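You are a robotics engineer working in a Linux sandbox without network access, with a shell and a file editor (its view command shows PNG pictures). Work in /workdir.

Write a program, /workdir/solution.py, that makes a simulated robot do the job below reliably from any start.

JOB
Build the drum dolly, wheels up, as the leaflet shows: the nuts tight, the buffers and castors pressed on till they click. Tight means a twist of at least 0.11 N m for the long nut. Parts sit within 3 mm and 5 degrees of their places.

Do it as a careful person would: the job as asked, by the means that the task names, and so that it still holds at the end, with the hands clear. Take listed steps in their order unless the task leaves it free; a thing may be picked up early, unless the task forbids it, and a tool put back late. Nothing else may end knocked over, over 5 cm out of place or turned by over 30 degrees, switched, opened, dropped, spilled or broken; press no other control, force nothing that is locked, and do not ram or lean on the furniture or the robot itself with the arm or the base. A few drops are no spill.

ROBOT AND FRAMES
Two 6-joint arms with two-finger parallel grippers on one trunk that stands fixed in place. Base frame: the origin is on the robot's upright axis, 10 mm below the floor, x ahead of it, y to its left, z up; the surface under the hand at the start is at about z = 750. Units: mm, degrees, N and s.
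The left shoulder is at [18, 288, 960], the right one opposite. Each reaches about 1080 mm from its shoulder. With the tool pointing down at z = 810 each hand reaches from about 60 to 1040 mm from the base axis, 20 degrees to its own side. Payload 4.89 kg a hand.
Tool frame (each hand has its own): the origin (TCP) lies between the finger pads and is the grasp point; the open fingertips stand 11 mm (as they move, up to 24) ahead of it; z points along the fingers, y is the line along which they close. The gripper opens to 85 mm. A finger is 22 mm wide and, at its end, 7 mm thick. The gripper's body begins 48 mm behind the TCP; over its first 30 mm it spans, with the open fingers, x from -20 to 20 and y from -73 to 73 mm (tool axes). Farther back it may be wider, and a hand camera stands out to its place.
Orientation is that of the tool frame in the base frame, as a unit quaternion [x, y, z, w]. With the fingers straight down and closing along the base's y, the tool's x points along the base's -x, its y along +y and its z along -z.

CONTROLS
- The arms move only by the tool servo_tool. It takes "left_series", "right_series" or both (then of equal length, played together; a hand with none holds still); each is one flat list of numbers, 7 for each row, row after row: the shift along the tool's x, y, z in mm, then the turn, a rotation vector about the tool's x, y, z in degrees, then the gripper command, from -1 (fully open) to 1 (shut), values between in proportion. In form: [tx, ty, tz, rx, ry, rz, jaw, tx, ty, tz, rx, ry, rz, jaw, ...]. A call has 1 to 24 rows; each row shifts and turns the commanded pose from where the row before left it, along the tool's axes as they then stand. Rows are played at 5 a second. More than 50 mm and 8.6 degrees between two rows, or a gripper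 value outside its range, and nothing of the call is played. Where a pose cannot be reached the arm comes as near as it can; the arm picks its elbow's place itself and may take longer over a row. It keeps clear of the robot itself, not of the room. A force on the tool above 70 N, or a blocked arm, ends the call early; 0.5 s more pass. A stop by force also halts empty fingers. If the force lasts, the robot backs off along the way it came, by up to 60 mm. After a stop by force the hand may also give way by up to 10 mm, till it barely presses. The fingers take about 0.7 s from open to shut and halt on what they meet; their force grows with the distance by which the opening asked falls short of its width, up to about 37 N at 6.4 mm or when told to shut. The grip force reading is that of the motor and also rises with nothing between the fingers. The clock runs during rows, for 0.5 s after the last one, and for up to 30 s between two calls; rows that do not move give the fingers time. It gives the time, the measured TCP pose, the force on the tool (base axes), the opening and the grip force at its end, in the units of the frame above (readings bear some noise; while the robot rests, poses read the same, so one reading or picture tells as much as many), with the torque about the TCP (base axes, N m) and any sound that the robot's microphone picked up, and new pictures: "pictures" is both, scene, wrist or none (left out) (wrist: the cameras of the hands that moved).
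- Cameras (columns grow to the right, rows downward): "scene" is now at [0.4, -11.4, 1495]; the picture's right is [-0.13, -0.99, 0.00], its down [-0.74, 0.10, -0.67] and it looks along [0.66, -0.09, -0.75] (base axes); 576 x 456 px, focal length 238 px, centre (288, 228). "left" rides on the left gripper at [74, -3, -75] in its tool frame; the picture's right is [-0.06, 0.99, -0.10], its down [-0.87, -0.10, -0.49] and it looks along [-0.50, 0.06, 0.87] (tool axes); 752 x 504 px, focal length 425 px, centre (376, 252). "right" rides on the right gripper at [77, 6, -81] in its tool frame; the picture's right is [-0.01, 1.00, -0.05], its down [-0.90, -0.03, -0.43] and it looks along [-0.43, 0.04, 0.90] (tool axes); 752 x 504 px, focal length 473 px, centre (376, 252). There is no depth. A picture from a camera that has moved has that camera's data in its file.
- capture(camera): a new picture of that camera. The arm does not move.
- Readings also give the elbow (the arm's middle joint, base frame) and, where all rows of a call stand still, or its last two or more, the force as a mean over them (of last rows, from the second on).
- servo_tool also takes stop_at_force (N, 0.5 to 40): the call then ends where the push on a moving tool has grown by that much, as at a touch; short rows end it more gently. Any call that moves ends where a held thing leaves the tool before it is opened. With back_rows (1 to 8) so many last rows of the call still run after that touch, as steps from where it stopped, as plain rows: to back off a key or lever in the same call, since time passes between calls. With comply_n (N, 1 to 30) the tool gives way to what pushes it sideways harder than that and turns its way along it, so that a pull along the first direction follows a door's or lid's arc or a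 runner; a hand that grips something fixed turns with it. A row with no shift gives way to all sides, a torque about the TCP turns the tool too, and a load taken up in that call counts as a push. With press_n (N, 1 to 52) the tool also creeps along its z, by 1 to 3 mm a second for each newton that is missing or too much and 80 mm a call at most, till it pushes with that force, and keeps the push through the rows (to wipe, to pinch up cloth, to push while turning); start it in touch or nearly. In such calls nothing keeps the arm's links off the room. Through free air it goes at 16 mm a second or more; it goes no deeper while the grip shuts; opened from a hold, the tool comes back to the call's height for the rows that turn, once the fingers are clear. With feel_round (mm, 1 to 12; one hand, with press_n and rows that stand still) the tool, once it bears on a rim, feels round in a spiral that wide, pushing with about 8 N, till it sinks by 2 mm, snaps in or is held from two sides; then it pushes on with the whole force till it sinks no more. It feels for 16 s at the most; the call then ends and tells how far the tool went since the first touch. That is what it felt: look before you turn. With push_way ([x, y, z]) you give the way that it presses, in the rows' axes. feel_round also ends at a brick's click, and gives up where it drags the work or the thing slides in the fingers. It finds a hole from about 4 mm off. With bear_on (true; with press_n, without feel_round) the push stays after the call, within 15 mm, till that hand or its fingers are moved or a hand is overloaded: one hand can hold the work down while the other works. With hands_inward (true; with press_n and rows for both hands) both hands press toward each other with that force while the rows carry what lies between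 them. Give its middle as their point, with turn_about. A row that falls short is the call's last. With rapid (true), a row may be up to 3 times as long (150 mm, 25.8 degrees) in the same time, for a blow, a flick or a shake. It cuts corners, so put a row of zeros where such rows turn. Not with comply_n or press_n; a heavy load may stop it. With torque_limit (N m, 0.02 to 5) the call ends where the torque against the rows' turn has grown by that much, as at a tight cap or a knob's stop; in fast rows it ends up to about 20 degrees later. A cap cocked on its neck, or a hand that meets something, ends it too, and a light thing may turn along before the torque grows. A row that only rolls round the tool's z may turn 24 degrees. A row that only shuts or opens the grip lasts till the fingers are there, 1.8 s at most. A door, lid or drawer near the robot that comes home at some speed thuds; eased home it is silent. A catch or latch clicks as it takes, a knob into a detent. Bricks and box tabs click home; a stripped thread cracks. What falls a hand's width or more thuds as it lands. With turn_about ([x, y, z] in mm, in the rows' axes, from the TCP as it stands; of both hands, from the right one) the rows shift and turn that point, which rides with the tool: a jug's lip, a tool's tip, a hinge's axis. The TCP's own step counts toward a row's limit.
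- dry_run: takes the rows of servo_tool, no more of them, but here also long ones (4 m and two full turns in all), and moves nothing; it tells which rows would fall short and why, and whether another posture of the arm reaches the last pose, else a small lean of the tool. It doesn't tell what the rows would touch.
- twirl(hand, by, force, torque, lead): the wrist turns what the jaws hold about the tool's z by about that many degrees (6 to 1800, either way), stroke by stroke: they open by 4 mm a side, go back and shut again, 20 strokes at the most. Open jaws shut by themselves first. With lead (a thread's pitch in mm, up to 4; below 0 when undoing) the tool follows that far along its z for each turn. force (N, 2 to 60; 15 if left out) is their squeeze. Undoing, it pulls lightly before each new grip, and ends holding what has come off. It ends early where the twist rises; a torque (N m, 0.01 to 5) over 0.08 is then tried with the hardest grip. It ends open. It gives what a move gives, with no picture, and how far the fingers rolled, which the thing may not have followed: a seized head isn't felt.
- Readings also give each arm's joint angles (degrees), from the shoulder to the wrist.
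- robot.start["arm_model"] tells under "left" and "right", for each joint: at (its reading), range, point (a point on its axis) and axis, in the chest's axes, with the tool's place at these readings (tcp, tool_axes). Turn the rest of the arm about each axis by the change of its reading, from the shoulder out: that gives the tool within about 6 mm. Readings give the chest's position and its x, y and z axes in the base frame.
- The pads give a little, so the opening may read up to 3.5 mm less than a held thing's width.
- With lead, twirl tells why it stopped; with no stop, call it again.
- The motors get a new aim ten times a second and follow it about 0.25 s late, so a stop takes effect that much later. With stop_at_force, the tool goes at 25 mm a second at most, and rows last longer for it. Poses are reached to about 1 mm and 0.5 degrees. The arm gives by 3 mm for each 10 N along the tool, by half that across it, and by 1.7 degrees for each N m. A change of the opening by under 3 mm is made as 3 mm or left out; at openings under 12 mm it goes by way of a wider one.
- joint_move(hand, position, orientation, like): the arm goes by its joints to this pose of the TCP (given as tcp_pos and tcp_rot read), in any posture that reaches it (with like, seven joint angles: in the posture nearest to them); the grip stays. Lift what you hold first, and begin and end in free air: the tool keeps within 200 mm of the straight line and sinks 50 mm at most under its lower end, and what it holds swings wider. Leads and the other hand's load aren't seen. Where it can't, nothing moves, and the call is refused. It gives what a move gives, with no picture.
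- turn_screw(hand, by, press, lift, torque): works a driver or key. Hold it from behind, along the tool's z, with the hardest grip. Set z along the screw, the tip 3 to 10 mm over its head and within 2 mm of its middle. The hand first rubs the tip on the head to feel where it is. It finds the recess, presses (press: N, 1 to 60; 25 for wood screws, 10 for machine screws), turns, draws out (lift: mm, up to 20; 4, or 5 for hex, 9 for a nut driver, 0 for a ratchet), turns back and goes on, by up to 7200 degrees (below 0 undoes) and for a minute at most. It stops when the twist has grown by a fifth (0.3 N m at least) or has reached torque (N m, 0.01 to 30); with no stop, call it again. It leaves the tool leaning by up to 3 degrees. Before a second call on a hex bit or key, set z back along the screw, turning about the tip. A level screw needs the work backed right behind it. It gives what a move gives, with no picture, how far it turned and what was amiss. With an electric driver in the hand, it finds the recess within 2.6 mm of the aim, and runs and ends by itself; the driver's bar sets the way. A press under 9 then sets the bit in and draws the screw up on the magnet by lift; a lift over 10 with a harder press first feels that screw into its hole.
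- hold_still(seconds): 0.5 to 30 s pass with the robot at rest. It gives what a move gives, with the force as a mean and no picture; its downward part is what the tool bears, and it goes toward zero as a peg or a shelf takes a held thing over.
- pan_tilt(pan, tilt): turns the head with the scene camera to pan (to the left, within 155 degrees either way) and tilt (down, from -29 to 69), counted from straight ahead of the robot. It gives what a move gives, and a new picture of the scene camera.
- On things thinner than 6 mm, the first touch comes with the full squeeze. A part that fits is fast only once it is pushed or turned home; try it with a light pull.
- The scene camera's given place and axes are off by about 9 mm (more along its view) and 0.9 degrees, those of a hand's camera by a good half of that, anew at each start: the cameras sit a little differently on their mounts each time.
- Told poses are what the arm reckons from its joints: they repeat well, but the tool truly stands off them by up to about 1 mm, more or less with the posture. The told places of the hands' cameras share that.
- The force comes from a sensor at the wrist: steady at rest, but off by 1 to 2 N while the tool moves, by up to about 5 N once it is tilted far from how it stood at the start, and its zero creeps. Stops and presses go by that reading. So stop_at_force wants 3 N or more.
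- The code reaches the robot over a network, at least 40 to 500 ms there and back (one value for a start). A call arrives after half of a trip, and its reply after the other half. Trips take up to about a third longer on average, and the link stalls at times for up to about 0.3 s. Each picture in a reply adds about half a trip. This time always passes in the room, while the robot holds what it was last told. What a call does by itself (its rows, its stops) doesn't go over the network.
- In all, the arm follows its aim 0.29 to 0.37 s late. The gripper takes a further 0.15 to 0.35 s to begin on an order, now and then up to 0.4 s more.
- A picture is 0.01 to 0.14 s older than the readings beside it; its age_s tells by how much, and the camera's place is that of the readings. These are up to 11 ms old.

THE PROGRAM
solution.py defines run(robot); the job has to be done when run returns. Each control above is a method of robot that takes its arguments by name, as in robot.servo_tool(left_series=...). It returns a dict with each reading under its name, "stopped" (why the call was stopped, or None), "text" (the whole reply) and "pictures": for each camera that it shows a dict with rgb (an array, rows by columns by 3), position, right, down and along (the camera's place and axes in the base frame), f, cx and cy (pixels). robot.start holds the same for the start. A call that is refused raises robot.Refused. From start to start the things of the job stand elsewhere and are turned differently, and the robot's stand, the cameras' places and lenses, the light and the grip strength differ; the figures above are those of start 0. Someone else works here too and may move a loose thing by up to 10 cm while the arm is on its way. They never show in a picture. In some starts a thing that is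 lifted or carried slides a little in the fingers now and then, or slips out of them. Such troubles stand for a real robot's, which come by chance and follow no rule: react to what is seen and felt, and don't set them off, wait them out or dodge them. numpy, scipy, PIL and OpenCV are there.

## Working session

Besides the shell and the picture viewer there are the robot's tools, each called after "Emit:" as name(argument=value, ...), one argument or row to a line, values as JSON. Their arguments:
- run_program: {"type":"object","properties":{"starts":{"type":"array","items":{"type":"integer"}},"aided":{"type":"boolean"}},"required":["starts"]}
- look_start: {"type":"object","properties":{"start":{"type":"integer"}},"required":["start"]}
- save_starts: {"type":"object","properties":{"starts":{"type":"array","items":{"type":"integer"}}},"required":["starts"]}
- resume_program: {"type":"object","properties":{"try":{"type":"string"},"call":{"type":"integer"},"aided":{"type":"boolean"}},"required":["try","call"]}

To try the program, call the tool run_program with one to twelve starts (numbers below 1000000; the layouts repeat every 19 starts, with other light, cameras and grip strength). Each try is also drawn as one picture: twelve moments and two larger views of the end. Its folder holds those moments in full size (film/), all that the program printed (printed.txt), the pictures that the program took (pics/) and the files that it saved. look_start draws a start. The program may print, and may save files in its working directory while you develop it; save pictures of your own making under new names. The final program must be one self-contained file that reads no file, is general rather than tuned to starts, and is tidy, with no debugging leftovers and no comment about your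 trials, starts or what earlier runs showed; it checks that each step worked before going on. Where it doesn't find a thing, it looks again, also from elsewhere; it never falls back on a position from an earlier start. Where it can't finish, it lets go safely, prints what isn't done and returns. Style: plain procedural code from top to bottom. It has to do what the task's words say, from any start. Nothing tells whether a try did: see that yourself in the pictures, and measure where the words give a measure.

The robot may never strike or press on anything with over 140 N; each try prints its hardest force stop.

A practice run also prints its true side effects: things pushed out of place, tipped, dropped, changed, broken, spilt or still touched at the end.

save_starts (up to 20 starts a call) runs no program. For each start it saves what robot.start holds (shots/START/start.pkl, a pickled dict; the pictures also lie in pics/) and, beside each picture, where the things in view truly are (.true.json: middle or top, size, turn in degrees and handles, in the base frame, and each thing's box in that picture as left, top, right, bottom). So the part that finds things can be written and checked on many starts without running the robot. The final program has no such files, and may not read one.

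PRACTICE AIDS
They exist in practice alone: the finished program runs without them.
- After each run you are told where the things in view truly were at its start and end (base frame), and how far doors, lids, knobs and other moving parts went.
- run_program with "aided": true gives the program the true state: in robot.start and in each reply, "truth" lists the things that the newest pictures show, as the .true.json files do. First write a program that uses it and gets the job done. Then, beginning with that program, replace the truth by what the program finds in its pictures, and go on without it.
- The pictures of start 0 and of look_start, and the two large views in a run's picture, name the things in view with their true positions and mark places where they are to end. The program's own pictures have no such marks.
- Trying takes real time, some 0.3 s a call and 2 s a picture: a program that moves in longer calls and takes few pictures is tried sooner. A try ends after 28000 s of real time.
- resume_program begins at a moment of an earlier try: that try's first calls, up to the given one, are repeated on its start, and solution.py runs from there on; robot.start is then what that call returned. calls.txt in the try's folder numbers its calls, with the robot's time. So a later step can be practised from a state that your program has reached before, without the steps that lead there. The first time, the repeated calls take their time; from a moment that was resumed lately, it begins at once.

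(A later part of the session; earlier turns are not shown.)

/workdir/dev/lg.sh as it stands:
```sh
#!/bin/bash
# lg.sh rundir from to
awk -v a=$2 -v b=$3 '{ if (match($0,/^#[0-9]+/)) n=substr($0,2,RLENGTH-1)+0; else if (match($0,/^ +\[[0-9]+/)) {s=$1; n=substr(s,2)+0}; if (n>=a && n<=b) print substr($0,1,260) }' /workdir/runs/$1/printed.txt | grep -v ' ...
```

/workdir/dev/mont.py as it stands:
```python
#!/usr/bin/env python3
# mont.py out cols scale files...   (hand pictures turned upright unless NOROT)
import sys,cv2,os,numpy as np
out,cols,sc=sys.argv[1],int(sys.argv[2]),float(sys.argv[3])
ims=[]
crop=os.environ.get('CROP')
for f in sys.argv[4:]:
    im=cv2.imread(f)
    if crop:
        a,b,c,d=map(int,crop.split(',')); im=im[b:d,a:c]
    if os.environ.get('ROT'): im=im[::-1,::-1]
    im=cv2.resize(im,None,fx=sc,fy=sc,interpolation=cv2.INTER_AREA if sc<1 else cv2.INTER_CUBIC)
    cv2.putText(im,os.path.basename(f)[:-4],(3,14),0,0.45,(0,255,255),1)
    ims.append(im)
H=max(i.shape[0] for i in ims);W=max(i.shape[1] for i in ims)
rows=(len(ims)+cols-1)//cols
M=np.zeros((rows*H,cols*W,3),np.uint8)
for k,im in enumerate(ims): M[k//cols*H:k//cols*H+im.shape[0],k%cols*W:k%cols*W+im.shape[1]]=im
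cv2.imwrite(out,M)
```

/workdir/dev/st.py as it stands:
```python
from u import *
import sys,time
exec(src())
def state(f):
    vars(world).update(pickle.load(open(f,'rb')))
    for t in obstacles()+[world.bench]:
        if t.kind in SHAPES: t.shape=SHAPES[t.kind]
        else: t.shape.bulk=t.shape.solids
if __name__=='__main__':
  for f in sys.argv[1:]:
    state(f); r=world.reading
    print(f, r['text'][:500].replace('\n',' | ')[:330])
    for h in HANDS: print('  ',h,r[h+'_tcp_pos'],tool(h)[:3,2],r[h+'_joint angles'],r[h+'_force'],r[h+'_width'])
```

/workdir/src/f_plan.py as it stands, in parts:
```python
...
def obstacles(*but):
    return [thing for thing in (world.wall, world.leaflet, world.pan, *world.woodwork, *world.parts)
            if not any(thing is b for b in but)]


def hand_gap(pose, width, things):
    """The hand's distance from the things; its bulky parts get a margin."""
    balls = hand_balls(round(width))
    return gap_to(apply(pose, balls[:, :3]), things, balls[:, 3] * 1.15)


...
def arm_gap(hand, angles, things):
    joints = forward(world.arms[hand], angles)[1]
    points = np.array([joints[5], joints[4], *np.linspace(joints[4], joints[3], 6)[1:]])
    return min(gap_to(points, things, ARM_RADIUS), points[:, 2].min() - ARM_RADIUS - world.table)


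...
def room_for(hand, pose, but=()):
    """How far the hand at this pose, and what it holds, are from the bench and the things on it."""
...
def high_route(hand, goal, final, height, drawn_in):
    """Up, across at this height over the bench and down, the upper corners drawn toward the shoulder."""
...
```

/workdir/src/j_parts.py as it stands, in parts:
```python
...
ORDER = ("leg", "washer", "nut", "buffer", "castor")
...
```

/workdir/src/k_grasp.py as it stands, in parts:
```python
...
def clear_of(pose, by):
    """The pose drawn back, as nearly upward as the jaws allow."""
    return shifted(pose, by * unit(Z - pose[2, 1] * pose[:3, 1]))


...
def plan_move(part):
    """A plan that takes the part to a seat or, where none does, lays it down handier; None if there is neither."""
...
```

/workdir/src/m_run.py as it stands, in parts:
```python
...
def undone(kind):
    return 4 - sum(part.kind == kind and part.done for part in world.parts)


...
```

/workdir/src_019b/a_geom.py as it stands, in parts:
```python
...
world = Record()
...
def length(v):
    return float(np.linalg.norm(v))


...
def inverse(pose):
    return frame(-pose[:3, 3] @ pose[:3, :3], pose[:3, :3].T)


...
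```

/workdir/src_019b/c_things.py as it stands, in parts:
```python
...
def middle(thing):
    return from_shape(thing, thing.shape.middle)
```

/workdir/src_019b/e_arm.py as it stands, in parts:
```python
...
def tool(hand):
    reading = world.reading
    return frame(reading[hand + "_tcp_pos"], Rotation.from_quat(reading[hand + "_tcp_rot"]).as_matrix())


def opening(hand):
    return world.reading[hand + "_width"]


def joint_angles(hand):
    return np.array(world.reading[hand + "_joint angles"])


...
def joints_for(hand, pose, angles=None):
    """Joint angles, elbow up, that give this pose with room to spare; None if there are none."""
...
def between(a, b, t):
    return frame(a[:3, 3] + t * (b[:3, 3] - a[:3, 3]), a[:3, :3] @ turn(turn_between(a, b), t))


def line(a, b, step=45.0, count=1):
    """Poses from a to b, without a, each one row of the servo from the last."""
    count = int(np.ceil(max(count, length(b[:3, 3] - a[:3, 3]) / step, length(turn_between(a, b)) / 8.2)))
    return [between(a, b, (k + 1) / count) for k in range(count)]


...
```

```bash
cd /workdir/dev; export OMP_NUM_THREADS=1 OPENBLAS_NUM_THREADS=1; cat > rt2.py <<'E'
from st import *
def why(hand,waypoints):
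    path=[tool(hand)]
    for pose in waypoints:
        if not np.allclose(pose,path[-1]): path+=line(path[-1],pose)
    angles,ends=joint_angles(hand),[(p[:2,3],room_for(hand,p)) for p in (path[0],path[-1])]
    for k,(before,pose) in enumerate(zip(path,path[1:])):
        a=joints_for(hand,pose,angles)
        if a is None: return 'IK %d/%d at %s after %s'%(k,len(path),pose[:3,3].round(),angles.round())
        angles=a
        if arm_gap(hand,angles,obstacles())<-8: return 'arm %d/%d %.0f'%(k,len(path),arm_gap(hand,angles,obstacles()))
        for probe in (between(before,pose,.5),pose):
            need=min(15,*(g-2+.1*length(probe[:2,3]-at) for at,g in ends))
            if room_for(hand,probe)<need:
                w=max(opening(hand),world.jaws[hand])
                t=min(obstacles(),key=lambda t:hand_gap(probe,w,[t]))
                return 'room %d/%d %.1f<%.1f %s ends %s'%(k,len(path),room_for(hand,probe),need,t.kind,[round(e[1],1) for e in ends])
    return 'ok'
for f in sys.argv[1:]:
    state(f); kind=[k for k in ORDER if undone(k)][0]
    part=min([p for p in world.parts if not p.done],key=lambda p:length(middle(p)[:2]-[590,-115])); plan=plan_move(part)
    hand=plan.hand; goal=clear_of(part.pose@inverse(plan.grip),40); world.jaws[hand]=plan.openings[0]
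    final=joints_for(hand,goal)
    print(f,hand,tool(hand)[:3,3],opening(hand),goal[:3,3],goal[:3,2],joint_angles(hand).round(),final.round(), plan.cost)
    for h,d in ((0, 0), (120, 0), (170, 0), (120, 60), (170, 120), (230, 200), (320, 300)): print('  ',h,d,why(hand,high_route(hand,goal,final,h,d)))
E
python rt2.py ../runs/021_start28/w0846_ins.pkl ../runs/021_start28/w1037_ins.pkl ../runs/021_start28/w1175_ins.pkl
```

```text
../runs/021_start28/w0846_ins.pkl right [ 614.  -148.1  825.3] 85.2 [ 558.52 -121.09  796.86] [ 0.66  0.27 -0.71] [  4.  28.   0. 110. 140.  65.   4.] [ 16.  40.   0. 133. 218.  85.  -5.] 15.132682668991844
   0 0 room 3/13 9.1<9.2 castor ends [np.float64(35.3), np.float64(7.1)]
   120 0 room 13/16 -0.8<5.1 castor ends [np.float64(35.3), np.float64(7.1)]
   170 0 room 15/18 -3.5<5.1 castor ends [np.float64(35.3), np.float64(7.1)]
   120 60 room 13/16 -0.8<5.1 castor ends [np.float64(35.3), np.float64(7.1)]
   170 120 room 15/18 -3.5<5.1 castor ends [np.float64(35.3), np.float64(7.1)]
   230 200 room 18/21 -0.7<5.1 castor ends [np.float64(35.3), np.float64(7.1)]
   320 300 room 22/25 -0.3<5.1 castor ends [np.float64(35.3), np.float64(7.1)]
../runs/021_start28/w1037_ins.pkl right [ 613.3 -148.   824.8] 85.2 [ 558.49 -121.13  796.65] [ 0.66  0.27 -0.71] [  4.  28.   0. 110. 140.  65.   4.] [ 16.  40.   0. 133. 218.  85.  -5.] 16.112561917757443
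   0 0 room 3/13 10.1<10.5 castor ends [np.float64(32.9), np.float64(8.2)]
   120 0 room 9/16 7.5<7.7 castor ends [np.float64(32.9), np.float64(8.2)]
   170 0 room 15/18 -3.6<6.2 castor ends [np.float64(32.9), np.float64(8.2)]
   120 60 room 13/16 -0.2<6.2 castor ends [np.float64(32.9), np.float64(8.2)]
   170 120 room 15/18 -3.6<6.2 castor ends [np.float64(32.9), np.float64(8.2)]
   230 200 room 18/21 -0.0<6.2 castor ends [np.float64(32.9), np.float64(8.2)]
   320 300 room 22/25 0.9<6.2 castor ends [np.float64(32.9), np.float64(8.2)]
../runs/021_start28/w1175_ins.pkl right [ 632.3 -167.3  825.6] 85.2 [ 582.18 -136.78  797.09] [ 0.67  0.22 -0.71] [  2.  30.   0. 107. 137.  65.   2.] [ 14.  40.   0. 131. 216.  87.  -3.] 14.035189435303066
   0 0 room 9/13 -0.0<0.2 castor ends [50.0, np.float64(1.2)]
   120 0 room 13/16 -1.2<-0.8 castor ends [50.0, np.float64(1.2)]
   170 0 room 16/18 -2.7<-0.8 castor ends [50.0, np.float64(1.2)]
   120 60 room 13/16 -1.2<-0.8 castor ends [50.0, np.float64(1.2)]
   170 120 room 16/18 -2.7<-0.8 castor ends [50.0, np.float64(1.2)]
   230 200 room 19/21 -1.8<-0.8 castor ends [50.0, np.float64(1.2)]
   320 300 room 23/25 -1.6<-0.8 castor ends [50.0, np.float64(1.2)]
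```

```bash
cd /workdir; grep -H "passed its limit" runs/0{1[5-9],2*}_*/printed.txt | cut -c1-220; echo; grep -c "'snap'\|'click'" runs/02*/printed.txt | awk -F: '{s+=$2} END {print s}'; dev/lg.sh 021_start22 622 790 | grep -v "refit True" | cut -c1-220 | head -70
```

```text
runs/019_start13/printed.txt:      [982 servo_tool t=2687.9] {'stopped': 'stopped in row 3 (left hand): the force on the tool passed its limit at 89 N (the readings are from after the '}
runs/019_start13/printed.txt:#982 t2688 !!! TROUBLE the left hand was stopped: stopped in row 3 (left hand): the force on the tool passed its limit at 89 N (the readings are from after the stop); the commanded pose is no
runs/019_start13/printed.txt:Setback: the left hand was stopped: stopped in row 3 (left hand): the force on the tool passed its limit at 89 N (the readings are from after the stop); the commanded pose is now the measured
runs/021_start26/printed.txt:      [632 servo_tool t=1855.4] {'stopped': 'stopped in row 3 (right hand): the force on the tool passed its limit at 70 N (the readings are from after the', 'heard': 'snap'}

190
#623 t1912 load w42.8 moved [-0.  0.  0.] turn [-0.  0. -0.] scores 0.64 0.65 0.65 by  buffer [535.3 -72.8 811.2] yaw 11.6 tilt 0.3 TRUE d=[-0.7  0.2  0.2] dz=[0.2 0.3] yaw -28.0 tilt 0
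#624 t1913 settle [534.5 -72.4 808.1] F[-0.3 -0.4  0.2] w42.8 off [ 0.1  0.2 -0.1] [ 0.2 -0.1 -0. ]
#625 t1917 push 7 2.7s {} [533.6 -71.3 803.6] F[-3.7  1.5  5.6] w42.8
#627 t1922 push 7 2.2s {} [537.  -73.5 805.8] F[-1.9 -0.8  7.3] w42.8
#629 t1926 push 7 2.4s {} [534.2 -70.9 803.7] F[-4.8 -0.9  8.3] w42.8
#631 t1931 push 7 2.2s {} [534.  -70.6 803.2] F[-3.9 -0.8  5.3] w42.8
      [632 servo_tool t=1933.6] {'stopped': 'stopped in row 11 (right hand): it sank and bears again, or is held from two sides; the commanded pose is now ', 'the right tool went since the first touch': [-0.8, -0.4, -8.7
#632 t1934 push 7 2.1s {'feel_round': 2} [533.3 -71.1 794.7] F[ 0.  -0.5  1.1] w42.8
#633 t1936 push 7 1.2s {} [533.3 -70.9 794.6] F[-2.  -1.2  7.7] w42.8
#634 t1936 load w42.8 moved [-0.2  0.1  0. ] turn [ 0. -0.  0.] scores 0.49 0.56 0.56 by  buffer [534.1 -70.8 779.4] yaw 11.6 tilt 1.7 TRUE d=[-0.9  0.2  0.4] dz=[-0.2  0.6] yaw -28.0 tilt 0
#640 t1945 !!! TROUBLE a buffer does not sit where it should last fit 0.73 ['mount_one', 'advance', 'fasten', 'check_seat']
Setback: a buffer does not sit where it should
#697 t2041 stock {'leg': 0, 'washer': 0, 'nut': 0, 'buffer': 0, 'castor': 0} [('block', np.float64(0.82)), ('strip', np.float64(0.73))]
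     buffer [534. -71. 779.] 0.77 | castor [ 516. -449.  753.] 0.56 | castor [ 774. -540.  753.] 0.53 | castor [ 652. -451.  753.] 0.57 | castor [ 825. -378.  753.] 0.61
#701 t2054 !!! TROUBLE a buffer does not sit where it should last fit 0.75 ['mount_one', 'advance', 'fasten', 'check_seat']
Setback: a buffer does not sit where it should
#760 t2155 stock {'leg': 0, 'washer': 0, 'nut': 0, 'buffer': 0, 'castor': 0} [('block', np.float64(0.85)), ('strip', np.float64(0.75))]
     buffer [534. -71. 779.] 0.77 | castor [ 774. -540.  753.] 0.48 | castor [ 516. -450.  753.] 0.56 | castor [ 652. -451.  753.] 0.54 | castor [ 825. -378.  753.] 0.59
#764 t2167 seated 0.73 [-0.3  1.9  1.5] buffer [534.2 -71.  779. ] yaw -170.2 tilt 0.0 TRUE d=[-0.8 -0.  -0. ] dz=[ 0. -0.] yaw -28.0 tilt 0
#768 t2173 push 12 1.0s {} [534.4 -71.4 813.1] F[-3.4 -1.7 12.9] w0.0
#769 t2174 push 24 1.0s {} [534.4 -71.4 813. ] F[-5.4 -3.5 22.4] w0.0
      [770 servo_tool t=2176.2] {'heard': 'snap'}
#770 t2176 push 36 1.0s {} [534.3 -71.2 811.8] F[-8.4 -5.  34.2] w0.0
#775 t2183 seated 0.73 [-0.6  2.3 -0.1] buffer [534.  -71.  777.8] yaw -168.7 tilt 0.0 TRUE d=[ 0.  -0.  -0.2] dz=[-0.2 -0.2] yaw -28.0 tilt 0
#775 t2183 === DONE buffer 2 real 3056
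A buffer is on.
#779 t2190 inspect castor [ 516.4 -449.5  753.1] yaw 109.6 tilt 94.2 TRUE ?
#779 t2190 plan right seat 0 yaw 0 cost 13.2 lean 45 width 39.0 [53. 53.] point in tool [-8.  -0.  13.1]
#788 t2208 grip [ 535.2 -440.1  767.4] F[1.  0.5 0.6] w38.8 wanted [ 534.3 -440.4  766.8] 39.0
```

```bash
cd /workdir; cat src/j_parts.py
```

```text
# ---------------------------------------------------------------- finding the parts

ORDER = ("leg", "washer", "nut", "buffer", "castor")

# The share of a part's edges that must be seen for it to count as found.
FOUND = {"leg": 0.58, "buffer": 0.5, "washer": 0.55, "castor": 0.38, "nut": 0.42, "pan": 0.5}

# Kinds that the same cue points to.
SORTS = (("leg",), ("buffer",), ("castor", "nut", "washer"))


def missing(kind):
    return 4 - sum(part.kind == kind for part in world.parts)


def seated(kind):
    return {part.seat: part for part in world.parts if part.kind == kind and part.seat is not None}


def seat_pose(kind, seat):
    """Where the part sits on the pan once it is home."""
    if kind == "castor":
        leg = seated("leg")[seat]
        return frame(from_shape(leg, [SOCKET_AT, 0, SOCKET_TOP]), turn(Z, heading(leg.pose[:, 0])))
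    radius, degrees = (122.2, 90 * seat) if kind == "buffer" else (72, 90 * seat + 45)
    height = PAN_TOP + {"washer": LEG_TOP, "nut": LEG_TOP + WASHER_TOP + NUT_HALF}.get(kind, 0)
    return world.pan.pose @ frame(on_pan(radius, degrees, height) * world.scale, turn(Z, degrees))


def set_pan(pose):
    """The pan is now at this pose, and with it all that is on it."""
    for part in world.parts:
        if part.seat is not None:
            part.pose = pose @ inverse(world.pan.pose) @ part.pose
    world.pan.pose = pose


def refit(thing, views):
    """Updates a resting thing's pose from the views; False if they don't show it there.

    A single view tells neither its height nor its tilt, and little along the line of sight.
    """
    shift, tilt, axes = np.array([5.0, 5, 0]), np.array([0, 0, min(8, 300 / thing.shape.radius)]), np.eye(3)
    if len(views) == 1:
        sight = unit(views[0].pose[:3, 3] - middle(thing))
        shift, tilt, axes = shift * [sight[2] ** 2, 1, 0] / 15, tilt / 15, turn(Z, heading(sight))
    elif thing.kind in ORDER and thing.seat is None:
        shift[2], tilt[:2] = (0.5, 5 * (thing.kind == "castor")) if thing.flat else (3, 5)
    near, far = (best_fit([new_part(thing.kind, thing.pose, thing.scale)], views, shift, tilt, start=start,
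                          others=obstacles(thing), axes=axes) for start in (1.5, 4.5))
    seen = far if far.score > near.score + 0.03 else near
    if seen.score < 0.7 * FOUND.get(thing.kind, 0.5):
        return False
    if thing is world.pan:
        set_pan(seen.pose)
    thing.pose = seen.pose
    return True


def refit_seat(kind, seat, views):
    """Updates the pan and, where a part of this kind bears on it, the leg at this seat; False if the pan is gone."""
    if not refit(world.pan, views):
        return False
    if kind in ("nut", "castor"):
        refit(seated("leg")[seat], views)
    return True


def supports(kind, spot):
    """The heights of the tops near the spot, each with the orientations that a part of this kind may have on it."""
    turns = resting_turns(kind, min(15, 400 / SHAPES[kind].radius))
    levels = {world.table: turns}
    for thing in tops():
        for body in thing.shape.solids:
            top = from_shape(thing, body.corners)[:, 2].max().round(1)
            if body.radius > 18 and gap_to([*spot[:2], top - 2], [thing]) < 12:
                levels[top] = turns
                if (kind, thing.kind) == ("castor", "block"):
                    levels[top - STEM * world.scale] = [turn(Z, yaw) for yaw in range(0, 360, 10)]
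    return levels.items()


def identify(kind, spot, views, askew):
    """The part of this kind that best explains the views near the spot, lying flat or, with `askew`, anyhow."""
    others, radius = obstacles(), SHAPES[kind].radius
    guesses = [guess for height, turns in supports(kind, spot) for guess in
               search([resting(kind, axes, np.r_[spot[:2], height]) for axes in turns], views, 12 + radius / 2)[:4]]
    tilt = 4 if kind == "castor" else 0
    flat = best_fit(guesses, views, (5, 5, 0.5), (tilt, tilt, 8), others=others)
    if not askew or flat.score > FOUND[kind] + 0.08:
        return flat
    guesses = search([resting(kind, axes, np.r_[spot[:2], world.table]) for axes in all_turns(kind)],
                     views[:4], 8 + radius / 2, np.arange(0, 64, 2.0), cell=2)[:16]
    leaning = best_fit([best_fit(guesses, views, 5, 10, start=3, others=others)], views, 5, 10, others=others)
    leaning.flat = False
    leaning.score -= 0.1 if kind in ("nut", "washer") else 0.03
    return max(flat, leaning, key=lambda part: part.score)


def try_spot(kinds, spot, views, askew=False, leniency=1.0):
    """Adds the part at the spot to the known ones, if it is one of these kinds."""
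    views = best_views(views, spot, 5, [world.leaflet])
    for kind in filter(missing, kinds if len(views) > 1 else ()):
        part = identify(kind, spot, views, askew)
        if (part.score > FOUND[kind] * leniency and gap_to(middle(part), obstacles()) > -1
                and all(length(middle(part) - middle(other)) > 12 for other in world.parts if other.kind == kind)):
            world.parts.append(part)
            return True
    return False


def likely_spots(kind, views):
    """Spots, the likeliest first, where the views show something like this kind that no known thing explains."""
    for view in views:
        explain(view)
    images, heights = [cue(view, kind) for view in views], (15, 45)
    charts = np.array([cv2.GaussianBlur(from_above(views, images, height, [world.leaflet]), (0, 0), 4)
                       for height in heights])
    ahead = (MAP - world.bench.pose[:2, 3]) @ world.bench.pose[:2, 0] - world.bench.shape.middle[0]
    on_a_top = abs(ahead) < np.ptp(world.bench.shape.corners[:, 0]) / 2
    chart, spots = charts.max(0) * on_a_top * np.interp(inside_bench(MAP), [-110, -40, 10, 25], [0, 0.4, 0.4, 1]), []
    while chart.max() > 0.03 and len(spots) < 16:
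        spots.append(np.r_[peak(chart), world.table + heights[charts.argmax(0).flat[chart.argmax()]]])
        chart[np.linalg.norm(MAP - spots[-1][:2], axis=2) < 28] = 0
    return spots


def find_flat_parts(views):
    for view in views:
        explain(view)
    for strip in world.woodwork:
        for rib in strip.shape.solids[1:]:
            try_spot(["washer"], from_shape(strip, rib.middle), views)
    for kinds in SORTS:
        barren, known = [], -1
        while any(map(missing, kinds)) and len(world.parts) > known:
            known = len(world.parts)
            for spot in likely_spots(kinds[0], views):
                fresh = all(length((spot - other)[:2]) > 12 for other in barren)
                if fresh and gap_to(spot, world.parts[known:]) > 40:
                    if not try_spot(kinds, spot, views):
                        barren.append(spot)


def hunt(kinds, views, leniency):
    """Takes closer looks at the spots that are still unexplained, for dim parts and those that lean on something."""
    visited = []
    while any(map(missing, kinds)) and len(visited) < 6:
        spots = [spot for spot in likely_spots(kinds[0], views)
                 if all(length((spot - other)[:2]) > 25 for other in visited)]
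        if not spots:
            return
        visited.append(spots[0])
        close = []
        for _ in range(3):
            close.append(look(spots[0], 210, unlike=close))
            explain(close[-1])
        views += close
        try_spot(kinds, spots[0], views, askew=True, leniency=leniency)


def fill_gaps(views):
    """Adds views till every part of the bench has been seen from several sides."""
    low, high = world.bench.shape.corners.min(0) + 55, world.bench.shape.corners.max(0) - 55
    probes = from_shape(world.bench, list(product(np.linspace(low[0], high[0], 5), np.linspace(low[1], high[1], 8), [15])))
    probes = [probe for probe in probes if gap_to(probe, [world.leaflet]) > 15]
    for _ in range(10):
        seen = [[view for view in best_views(views, probe, 3, [world.leaflet]) if length(view.pose[:3, 3] - probe) < 430]
                for probe in probes]
        worst = min(range(len(probes)), key=lambda k: len(seen[k]))
        if len(seen[worst]) == 3:
            return
        views.append(look(probes[worst], 270, unlike=seen[worst]))


def learn_bench(views):
    """Calibrates the cameras, and measures the bench, the leaflet and the kit's scale."""
    spots = np.vstack([calibrate(hand, [view for view in views if view.hand == hand]) for hand in HANDS])
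    world.cameras = {view.hand: inverse(tool(view.hand)) @ view.pose for view in views[-2:]}
    world.table = find_bench_height(spots)
    world.leaflet = find_leaflet(views, spots)
    world.pan = find_pan(views, np.arange(0.88, 1.16, 0.015))
    world.scale = world.pan.scale
    world.bench, world.wall = find_bench(views)


def take_stock(views, kind, leniency):
    """Finds the pan and all loose things anew; `kind` is the one being mounted."""
    if not refit(world.pan, best_views(views, middle(world.pan), 10)):
        pan = find_pan(views, [world.scale])
        quarters = round((heading(world.pan.pose[:, 0]) - heading(pan.pose[:, 0])) / 90)
        set_pan(pan.pose @ frame(axes=turn(Z, 90 * quarters)))
    fill_gaps(views)
    earlier, world.parts, world.woodwork = world.parts, [part for part in world.parts if part.done], []
    for view in views:
        explain(view)
    world.woodwork = find_woodwork(views)
    for seat in set(range(4)) - set(seated(kind)):
        adopt(kind, seat, views)
    find_flat_parts(views)
    for kinds in SORTS:
        hunt(kinds, views, leniency if kind in kinds else 1.0)
    for part, old in product(world.parts, earlier):
        if part.kind == old.kind and length(middle(part) - middle(old)) < 15:
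            part.failures = old.failures


def adopt(kind, seat, views):
    """Looks whether a part already stands on this seat."""
    place = shifted(seat_pose(kind, seat), PROUD[kind] * Z)
    guesses = [new_part(kind, place @ frame(axes=turn(Z, yaw))) for yaw in range(0, {"castor": 360, "nut": 60}.get(kind, 1), 15)]
    part = best_fit(guesses, best_views(views, middle(guesses[0]), 5), 3, (3, 3, 10), start=3, others=obstacles())
    if part.score > FOUND[kind] and length(part.pose[:3, 3] - place[:3, 3]) < 3 + PROUD[kind]:
        part.seat = seat
        world.parts.append(part)


def bore_evidence(nut, end, views):
    """Above zero if the views show a bore in that end of the nut, below zero if they show none."""
    bore = Record(shape=Record(**{**vars(nut.shape), "edges": ring(4.2, end * NUT_HALF * Z, end * Z)}),
                  pose=nut.pose, scale=nut.scale)
    return sum((agreement(bore, [view], obstacles(nut)) - 0.35) * len(visible_edges(bore, view, obstacles(nut))[0])
               * max(0, end * unit(to_shape(nut, view.pose[:3, 3]))[2] - 0.3) for view in views)


def inspect(part):
    """Measures a loose part and its neighbours from close by; of a nut, it also finds the open end."""
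    spot = middle(part)
    views, sides = [look(spot)], [Z]
    if part.kind == "nut" and abs(part.pose[2, 2]) < 0.9:
        nearer = np.sign(part.pose[:3, 2] @ (world.arms[views[0].hand].points[0] - spot))
        sides = [end * nearer * part.pose[:3, 2] + Z for end in (1, -1)]
    for side in sides:
        views.append(look(spot, side=side, unlike=views))
        if not refit(part, views):
            raise Trouble(f"a {part.kind} is no longer where it was")
        if part.kind == "nut":
            reversal = bore_evidence(part, 1, views) - bore_evidence(part, -1, views)
            if reversal > part.failures * world.dice.normal():
                part.pose = part.pose @ frame(axes=turn(X, 180))
            if abs(reversal) > 1 and not part.failures:
                break
    for thing in [world.pan, *world.woodwork, *world.parts]:
        if thing is not part and thing.seat is None and gap_to(from_shape(part, part.shape.corners), [thing]) < 25:
            refit(thing, views)
```

```bash
cd /workdir; grep -h "bench z\| pan \[" runs/021_start22/printed.txt | cut -c1-150 | awk 'NR%4==1 || (NR>45 && NR<72)' | head -60; grep -h "seated.*buffer" runs/02[01]_*/printed.txt | sed 's/.*seated//' | awk '{gsub(/[\[\]]/," "); d=sqrt($2*$2+$3*$3); print int(d*2)/2}' | sort -n | uniq -c
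```

```text
#27 t30 bench z 740.5 scale 0.975 pan 0.57 leaflet 0.70 pan [651.7 -49.5 769.8] yaw 11.0 tilt 0.0 [544. 910.   1.]
#87 t179    refit True 0.63 0.63 1 pan [652.  -49.5 769.8] yaw 11.1 tilt 0.0 TRUE d=[-0.  -0.5 -0.2] dz=[-0.5 -0. ] yaw -79.0 tilt 0
#134 t262    refit True 0.73 0.73 1 pan [652.1 -49.6 769.8] yaw 11.1 tilt 0.0 TRUE d=[ 0.1 -0.6 -0.2] dz=[-0.5 -0. ] yaw -79.0 tilt 0
#177 t343    refit True 0.60 0.60 1 pan [652.1 -49.6 769.8] yaw 11.2 tilt 0.0 TRUE d=[ 0.1 -0.6 -0.2] dz=[-0.5 -0. ] yaw -79.0 tilt 0
#223 t438    refit True 0.63 0.63 1 pan [652.  -49.7 769.8] yaw 11.1 tilt 0.0 TRUE d=[-0.  -0.7 -0.2] dz=[-0.5 -0. ] yaw -79.0 tilt 0
#262 t510    refit True 0.59 0.59 2 pan [652.2 -49.8 769.8] yaw 11.1 tilt 0.0 TRUE d=[ 0.2 -0.8 -0.2] dz=[-0.5 -0. ] yaw -79.0 tilt 0
#380 t920    refit True 0.67 0.67 1 pan [651.7 -49.7 769.8] yaw 11.1 tilt 0.0 TRUE d=[-0.3 -0.7 -0.2] dz=[-0.5 -0. ] yaw -79.0 tilt 0
#446 t1225    refit True 0.64 0.64 2 pan [651.7 -49.  769.8] yaw 11.2 tilt 0.0 TRUE d=[-0.3  0.  -0.2] dz=[-0.5 -0. ] yaw -79.0 tilt 0
#502 t1689    refit True 0.59 0.59 2 pan [650.9 -48.7 769.8] yaw 11.0 tilt 0.0 TRUE d=[-0.1 -0.7 -0.2] dz=[-0.5 -0. ] yaw -79.0 tilt 0
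#550 t1776    refit True 0.56 0.56 1 pan [651.2 -48.8 769.8] yaw 10.9 tilt 0.0 TRUE d=[ 0.2 -0.8 -0.2] dz=[-0.5 -0. ] yaw -79.0 tilt 0
#599 t1866    refit True 0.76 0.76 2 pan [651.3 -48.5 769.8] yaw 11.5 tilt 0.0 TRUE d=[ 0.3 -0.5 -0.2] dz=[-0.5 -0. ] yaw -79.0 tilt 0
#672 t1984    refit True 0.56 0.56 8 pan [650.9 -48.5 769.8] yaw 12.2 tilt 0.0 TRUE d=[-0.1 -0.5 -0.2] dz=[-0.5 -0. ] yaw -79.0 tilt 0
#701 t2054    refit True 0.70 0.70 2 pan [650.8 -48.8 769.8] yaw 12.2 tilt 0.0 TRUE d=[-0.2 -0.8 -0.2] dz=[-0.5 -0. ] yaw -79.0 tilt 0
#734 t2097    refit True 0.58 0.58 8 pan [650.8 -48.6 769.8] yaw 11.8 tilt 0.0 TRUE d=[-0.2 -0.6 -0.2] dz=[-0.5 -0. ] yaw -79.0 tilt 0
#764 t2167    refit True 0.59 0.58 2 pan [651.  -48.5 769.8] yaw 11.8 tilt 0.0 TRUE d=[ 0.  -0.5 -0.2] dz=[-0.5 -0. ] yaw -79.0 tilt 0
#775 t2183    refit True 0.62 0.62 2 pan [651.  -48.4 769.8] yaw 12.1 tilt 0.0 TRUE d=[ 0.  -0.4 -0.2] dz=[-0.5 -0. ] yaw -79.0 tilt 0
#783 t2198    refit True 0.66 0.65 2 pan [651.5 -48.6 769.8] yaw 11.9 tilt 0.0 TRUE d=[ 0.5 -0.6 -0.2] dz=[-0.5 -0. ] yaw -79.0 tilt 0
#792 t2218    refit True 0.52 0.52 1 pan [651.4 -48.6 769.8] yaw 11.9 tilt 0.0 TRUE d=[ 0.4 -0.6 -0.2] dz=[-0.5 -0. ] yaw -79.0 tilt 0
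#804 t2239    refit True 0.65 0.67 2 pan [651.4 -48.6 769.8] yaw 12.0 tilt 0.0 TRUE d=[ 0.4 -0.6 -0.2] dz=[-0.5 -0. ] yaw -79.0 tilt 0
#815 t2254    refit True 0.67 0.67 2 pan [651.5 -48.6 769.8] yaw 11.6 tilt 0.0 TRUE d=[ 0.5 -0.6 -0.2] dz=[-0.5 -0. ] yaw -79.0 tilt 0
#828 t2281    refit True 0.57 0.58 1 pan [651.1 -48.7 769.8] yaw 11.6 tilt 0.0 TRUE d=[ 0.1 -0.7 -0.2] dz=[-0.5 -0. ] yaw -79.0 tilt 0
#839 t2300    refit True 0.72 0.72 2 pan [651.2 -48.7 769.8] yaw 12.1 tilt 0.0 TRUE d=[ 0.2 -0.7 -0.2] dz=[-0.5 -0. ] yaw -79.0 tilt 0
#850 t2316    refit True 0.73 0.73 2 pan [651.2 -48.8 769.8] yaw 11.6 tilt 0.0 TRUE d=[ 0.2 -0.8 -0.2] dz=[-0.5 -0. ] yaw -79.0 tilt 0
#863 t2345    refit True 0.67 0.67 1 pan [650.9 -48.4 769.8] yaw 11.6 tilt 0.0 TRUE d=[-0.1 -0.4 -0.2] dz=[-0.5 -0. ] yaw -79.0 tilt 0
#876 t2368    refit True 0.70 0.71 2 pan [650.6 -48.6 769.8] yaw 11.4 tilt 0.0 TRUE d=[-0.4 -0.6 -0.2] dz=[-0.5 -0. ] yaw -79.0 tilt 0
#887 t2386    refit True 0.57 0.56 2 pan [651.1 -48.7 769.8] yaw 11.7 tilt 0.0 TRUE d=[ 0.1 -0.7 -0.2] dz=[-0.5 -0. ] yaw -79.0 tilt 0
#895 t2400    refit True 0.72 0.72 2 pan [651.1 -48.8 769.8] yaw 11.5 tilt 0.0 TRUE d=[ 0.1 -0.8 -0.2] dz=[-0.5 -0. ] yaw -79.0 tilt 0
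#904 t2423    refit True 0.55 0.55 1 pan [651.  -49.1 769.8] yaw 11.5 tilt 0.0 TRUE d=[ 0.  -1.1 -0.2] dz=[-0.5 -0. ] yaw -79.0 tilt 0
#916 t2445    refit True 0.71 0.70 2 pan [651.1 -49.1 769.8] yaw 11.4 tilt 0.0 TRUE d=[ 0.1 -1.1 -0.2] dz=[-0.5 -0. ] yaw -79.0 tilt 0
#926 t2462    refit True 0.73 0.73 2 pan [651.3 -49.  769.8] yaw 10.7 tilt 0.0 TRUE d=[ 0.3 -1.  -0.2] dz=[-0.5 -0. ] yaw -79.0 tilt 0
     83 0
     73 0.5
     21 1
     10 1.5
      2 2
      3 2.5
```

```bash
cd /workdir; python dev/mont.py /tmp/m.png 3 1 runs/021_start22/d0623_load_buffer.jpg runs/021_start22/d0764_seat_buffer.jpg runs/021_start22/d0775_seat_buffer.jpg; ls runs/021_start22 | grep -v "^[dw]0"
```

```text
calls.txt
film
film.png
pics
printed.txt
solution.py
```

```bash
cd /workdir; cat src/d_vision.py; sed -n '/^def best_fit/,/^$/p' src/h_search.py; grep -h " pan \[" runs/021_start22/printed.txt | awk '{n=substr($1,2)+0; if (n>540 && n<680) print}' | cut -c1-110
```

```text
# ---------------------------------------------------------------- seeing

def edge_tensor(rgb):
    """Per pixel, the products of the colour gradients (xx, xy, yy), in units of the picture's grain."""
    image = cv2.GaussianBlur(np.sqrt(rgb.astype(np.float32) + 8), (0, 0), 0.8)
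    gx, gy = cv2.Scharr(image, cv2.CV_32F, 1, 0) / 32, cv2.Scharr(image, cv2.CV_32F, 0, 1) / 32
    total = np.ones((1, 3), np.float32)
    tensor = cv2.merge([cv2.transform(a * b, total) for a, b in ((gx, gx), (gx, gy), (gy, gy))])
    grain = np.sqrt(np.median(tensor[::4, ::4, 0] + tensor[::4, ::4, 2]))
    return tensor / np.float32(0.04 + 1.5 * grain) ** 2


def project(view, points):
    local = (points - view.pose[:3, 3]) @ view.pose[:3, :3]
    depth = np.maximum(local[..., 2], 1)
    return local[..., :2] / depth[..., None] * view.f + view.centre, depth


def in_picture(view, pixels, margin=3):
    height, width = view.rgb.shape[:2]
    return np.all((pixels > margin) & (pixels < [width - 1 - margin, height - 1 - margin]), axis=-1)


def sample(image, pixels):
    pixels = pixels.astype(np.float32)
    return cv2.remap(image, pixels[..., 0], pixels[..., 1], cv2.INTER_LINEAR)


def hidden(points, eye, things):
    """Which points the things hide from the eye."""
    result = np.zeros(len(points), bool)

    def passing(starts, end, body):
        rays = end - starts
        t = np.clip(np.sum((body.middle - starts) * rays, 1) / np.sum(rays * rays, 1), 0, 1)
        return np.sum((starts + t[:, None] * rays - body.middle) ** 2, 1) < body.radius ** 2

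    for thing in things:
        starts, end = to_shape(thing, points), to_shape(thing, eye)
        if not passing(starts, end, thing.shape).any():
            continue
        for body in thing.shape.solids:
            near = np.flatnonzero(passing(starts, end, body) & ~result)
            if len(near):
                height = starts[near] @ body.planes[:, :3].T + body.planes[:, 3] + 0.3
                rate = (end - starts[near]) @ body.planes[:, :3].T + 1e-9
                t = -height / rate
                result[near] = np.where(rate < 0, t, 0).max(1) < np.where(rate > 0, t, 1).min(1)
    return result


def facing_edges(shape, eye):
    """The rows of the edge table that lie on an outline or are creases turned to the eye."""
    edges = shape.edges
    sight = eye - edges[:, :3]
    first, second = np.sum(sight * edges[:, 6:9], 1) > 0, np.sum(sight * edges[:, 9:12], 1) > 0
    return edges[(first != second) | (first & (edges[:, 12] > 0))]


def visible_edges(thing, view, others=()):
    """Points, directions and lengths of the pieces of edge that the view should show."""
    eye = view.pose[:3, 3]
    edges = facing_edges(thing.shape, to_shape(thing, eye))
    points = from_shape(thing, edges[:, :3])
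    keep = in_picture(view, project(view, points)[0])
    keep[keep] = ~hidden(points[keep], eye, [thing, *view.screens, *others])
    return points[keep], edges[keep, 3:6] @ thing.pose[:3, :3].T, edges[keep, 13]


def edge_normals(view, points, directions):
    """Pixels of the points, the picture's unit normals to the edges, and how little each is foreshortened."""
    pixels, depth = project(view, points)
    along = project(view, points + directions)[0] - pixels
    return pixels, unit(along[:, ::-1] * [-1, 1]), np.minimum(np.linalg.norm(along, axis=1) * depth / view.f, 1)


def edge_strength(tensor, nx, ny):
    """Gradient across an edge with that normal, less the gradient along it."""
    across = tensor[..., 0] * (nx * nx) + tensor[..., 1] * (2 * nx * ny) + tensor[..., 2] * (ny * ny)
    along = tensor[..., 0] + tensor[..., 2] - across
    across, along = np.maximum(across, 1e-6), np.maximum(along, 0)
    return np.sqrt(across), (across / (across + along)) ** 4


def match_edges(view, pixels, normals, spread):
    """For each model edge: the offset in pixels to the picture's edge near it, and how sure that is (0 to 1)."""
    reach = int(np.ceil(2.5 * spread)) + 1
    steps = np.arange(-reach, reach + 1)
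    tensor = sample(view.tensor, pixels[:, None] + steps[:, None] * normals[:, None])
    strength, parallel = edge_strength(tensor, normals[:, :1], normals[:, 1:])
    before, here, after = strength[:, :-2], strength[:, 1:-1], strength[:, 2:]
    peak = (here > before) & (here >= after)
    offsets = steps[1:-1] + np.where(peak, (after - before) / np.maximum(2 * (2 * here - before - after), 1e-6), 0)
    weights = peak * parallel[:, 1:-1] * here ** 2 / (here ** 2 + 1) * np.exp(-0.5 * (offsets / spread) ** 2)
    pull = weights ** 2 * np.sqrt(here)
    return np.sum(pull * offsets, 1) / (pull.sum(1) + 1e-9), weights.max(1)


def fit(thing, views, shift, tilt, start=2.0, others=(), axes=np.eye(3), stretch=0):
    """Moves the thing till its edges lie on those in the views, and returns how well they do (0 to 1).

    shift, tilt: how far it may be off along and about each of `axes` (0 holds it fast).
    start: how far from the model's edges, in mm, the search begins.
    """
    freedom = np.r_[np.broadcast_to(shift, 3), np.radians(np.broadcast_to(tilt, 3)), stretch]
    gone = np.zeros(7)
    for reach in np.geomspace(start, 0.3, 4 + int(2 * start)):
        pivot, rows, offsets, weights = middle(thing), [], [], []
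        for view in views:
            points, directions, lengths = visible_edges(thing, view, others)
            if len(points) < 4:
                continue
            pixels, normals, facing = edge_normals(view, points, directions)
            depth = project(view, points)[1]
            offset, sure = match_edges(view, pixels, normals, max(0.9, reach * view.f / np.median(depth)))
            slant = -np.sum(normals * (pixels - view.centre), 1) / view.f
            push = np.c_[normals, slant] @ view.pose[:3, :3].T * (view.f / depth)[:, None]
            arm = points - pivot
            rows.append(np.c_[push @ axes, np.cross(arm, push) @ axes, np.sum(push * arm, 1)] * freedom)
            offsets.append(offset)
            weights.append(sure * lengths * facing)
        if not rows:
            return 0.0
        rows, offsets, weights = np.vstack(rows), np.concatenate(offsets), np.concatenate(weights) / 4
        step = np.linalg.solve((rows.T * weights) @ rows + np.eye(7), rows.T @ (weights * offsets) - gone)
        gone += step
        step = step * freedom
        rotation = turn(axes @ step[3:6], np.degrees(1))
        thing.pose = frame(pivot + axes @ step[:3] + rotation @ (thing.pose[:3, 3] - pivot),
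                           rotation @ thing.pose[:3, :3])
        thing.scale *= 1 + step[6]
    return agreement(thing, views, others)


def agreement(thing, views, others=()):
    """The share of the thing's edges that the views show where they should be."""
    found, total = 0.0, 1e-6
    for view in views:
        points, directions, lengths = visible_edges(thing, view, others)
        if len(points) >= 4:
            pixels, normals, facing = edge_normals(view, points, directions)
            spread = max(1.0, 0.5 * view.f / np.median(project(view, points)[1]))
            found += np.sum(match_edges(view, pixels, normals, spread)[1] * lengths * facing)
            total += np.sum(lengths * facing)
    return found / total


def best_fit(guesses, views, shift, tilt, **options):
    for guess in guesses:
        guess.score = fit(guess, views, shift, tilt, **options)
    return max(guesses, key=lambda guess: guess.score)

#550 t1776    refit True 0.56 0.56 1 pan [651.2 -48.8 769.8] yaw 10.9 tilt 0.0 TRUE d=[ 0.2 -0.8 -0.2] dz=[-0.
#560 t1792    refit True 0.71 0.71 2 pan [651.2 -48.4 769.8] yaw 11.0 tilt 0.0 TRUE d=[ 0.2 -0.4 -0.2] dz=[-0.
#572 t1810    refit True 0.71 0.71 2 pan [651.1 -48.4 769.8] yaw 11.0 tilt 0.0 TRUE d=[ 0.1 -0.4 -0.2] dz=[-0.
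#586 t1841    refit True 0.81 0.81 1 pan [651.2 -48.9 769.8] yaw 10.9 tilt 0.0 TRUE d=[ 0.2 -0.9 -0.2] dz=[-0.
#599 t1866    refit True 0.76 0.76 2 pan [651.3 -48.5 769.8] yaw 11.5 tilt 0.0 TRUE d=[ 0.3 -0.5 -0.2] dz=[-0.
#610 t1882    refit True 0.76 0.75 2 pan [651.3 -48.7 769.8] yaw 11.8 tilt 0.0 TRUE d=[ 0.3 -0.7 -0.2] dz=[-0.
#623 t1912    refit True 0.52 0.52 1 pan [651.2 -48.3 769.8] yaw 11.8 tilt 0.0 TRUE d=[ 0.2 -0.3 -0.2] dz=[-0.
#640 t1945    refit True 0.62 0.62 2 pan [651.  -48.5 769.8] yaw 12.4 tilt 0.0 TRUE d=[ 0.  -0.5 -0.2] dz=[-0.
#672 t1984    refit True 0.56 0.56 8 pan [650.9 -48.5 769.8] yaw 12.2 tilt 0.0 TRUE d=[-0.1 -0.5 -0.2] dz=[-0.
```

```bash
cd /workdir; cat dev/u.py dev/ed.py; ls runs/021_start22/pics | sed -n '1,6p;300,310p'; ls runs/021_start22/pics | wc -l; cat runs/021_start22/pics/$(ls runs/021_start22/pics | grep json | sed -n 100p)
```

```text
import numpy as np, cv2, json, glob, pickle, os
from scipy.spatial.transform import Rotation as Rot
np.set_printoptions(precision=2, suppress=True, linewidth=160)
def load(f):
    f=f[:-4] if f.endswith('.png') else f
    d=json.load(open(f+'.json')); d['rgb']=cv2.imread(f+'.png')[:,:,::-1].copy(); d['name']=os.path.basename(f)
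    return d
def ray(d,u,v,rot=False):
    if rot: u,v=751-u,503-v
    w=np.array(d['along'])+np.array(d['right'])*(u+.5-d['cx'])/d['f']+np.array(d['down'])*(v+.5-d['cy'])/d['f']
    return np.array(d['position']),w/np.linalg.norm(w)
def tri(rays):
    M=sum(np.eye(3)-np.outer(w,w) for o,w in rays); b=sum((np.eye(3)-np.outer(w,w))@o for o,w in rays)
    return np.linalg.solve(M,b)
CAL1={'left':[-3.23,3.14,-0.22,0.06,0.44,0.46],'right':[3.84,3.87,1.16,0.02,0.24,0.23]}
def loadc(f,cal=CAL1):
    d=load(f); x=np.array(cal['left' if 'left' in d['name'] else 'right'])
    R=np.array([d['right'],d['down'],d['along']]).T
    d['position']=np.array(d['position'])+R@x[:3]; R=R@Rot.from_rotvec(x[3:],degrees=True).as_matrix()
    d['right'],d['down'],d['along']=R.T; return d
def plane(d,o,ex,ey,xr,yr,k=8,grid=5):
    xs=np.arange(xr[0],xr[1],1/k);ys=np.arange(yr[1],yr[0],-1/k)
    P=np.array(o)+xs[None,:,None]*np.array(ex)+ys[:,None,None]*np.array(ey)-d['position']
    z=P@d['along']; im=cv2.remap(d['rgb'][:,:,::-1].copy(),(P@d['right']/z*d['f']+d['cx']-.5).astype('f4'),(P@d['down']/z*d['f']+d['cy']-.5).astype('f4'),cv2.INTER_CUBIC)
    for x in range(-500,500,grid):
        for y in range(-500,500,grid):
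            if xr[0]<=x<xr[1] and yr[0]<y<=yr[1]: cv2.circle(im,(int((x-xr[0])*k),int((yr[1]-y)*k)),1,(0,255,255) if x and y else (0,0,255),-1)
        if x%(2*grid)==0:
            cv2.putText(im,str(x),(int((x-xr[0])*k)-8,12),0,.4,(0,255,0));cv2.putText(im,str(x),(0,int((yr[1]-x)*k)+4),0,.4,(0,255,0))
    return im
def tile(ims,cols,out):
    H=max(i.shape[0] for i in ims);W=max(i.shape[1] for i in ims)
    M=np.zeros(((len(ims)+cols-1)//cols*H,cols*W,3),np.uint8)
    for k,im in enumerate(ims): M[k//cols*H:k//cols*H+im.shape[0],k%cols*W:k%cols*W+im.shape[1]]=im
    cv2.imwrite(out,M)
def hit(d,u,v,z):
    o,w=ray(d,u,v); return o+w*(z-o[2])/w[2]
def src(*names):
    return ''.join(open(f).read() for f in sorted(glob.glob('/workdir/src/*.py')) if not names or os.path.basename(f)[0] in names)
def draw(G,view,things,others=(),half=None,k=3,at=None):
    if half is None:
        x0=y0=0; im=view.rgb[:,:,::-1]
    else:
        c=G['project'](view,G['middle'](things[0]) if at is None else np.array(at,float))[0]; x0,y0=int(c[0])-half,int(c[1])-half
        im=cv2.warpAffine(view.rgb[:,:,::-1].copy(),np.float32([[1,0,-x0],[0,1,-y0]]),(2*half,2*half))
    im=cv2.resize(im,None,fx=k,fy=k,interpolation=cv2.INTER_CUBIC)
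    for t in things:
        p=G['visible_edges'](t,view,[o for o in others if o is not t])[0]
        for u,v in G['project'](view,p)[0]: cv2.circle(im,(int((u-x0+.5)*k),int((v-y0+.5)*k)),1 if k>1.5 else 0,(0,255,0),-1)
    return im
def case(G,i):
    V,truth,st,mounts,sp=pickle.load(open(f'/workdir/data/c{i}.pkl','rb'))
    for v in V:
        v.tensor=G['edge_tensor'](v.rgb)
        for s in v.screens: s.shape=G['FINGER']
    w=G['world']; w.mounts=mounts; w.arms={h:G['read_arm'](st,h) for h in G['HANDS']}; w.reading=st
    return V,truth,sp
import re
def sub(f,a,b):
    s=open(f).read(); assert s.count(a)==1,(f,a,s.count(a)); open(f,'w').write(s.replace(a,b))
def func(f,name,new):
    s=open(f).read()
    m=re.search(r'^def '+name+r'\(.*?\n\n\n',s,re.S|re.M); assert m,(f,name)
    open(f,'w').write(s[:m.start()]+(new.strip('\n')+'\n\n\n' if new else '')+s[m.end():])
000_left.json
000_left.png
000_right.json
000_right.png
000_scene.json
000_scene.png
472_left.png
475_left.json
475_left.png
478_left.json
478_left.png
485_left.json
485_left.png
490_left.json
490_left.png
494_left.json
494_left.png
628
{"position": [812.7, 121.3, 924.4], "right": [-0.4772, -0.8777, 0.0453], "down": [-0.8697, 0.479, 0.1189], "along": [-0.1261, 0.0172, -0.9919], "f": 432.5, "cx": 376.0, "cy": 252.0, "age_s": 0.044}
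```

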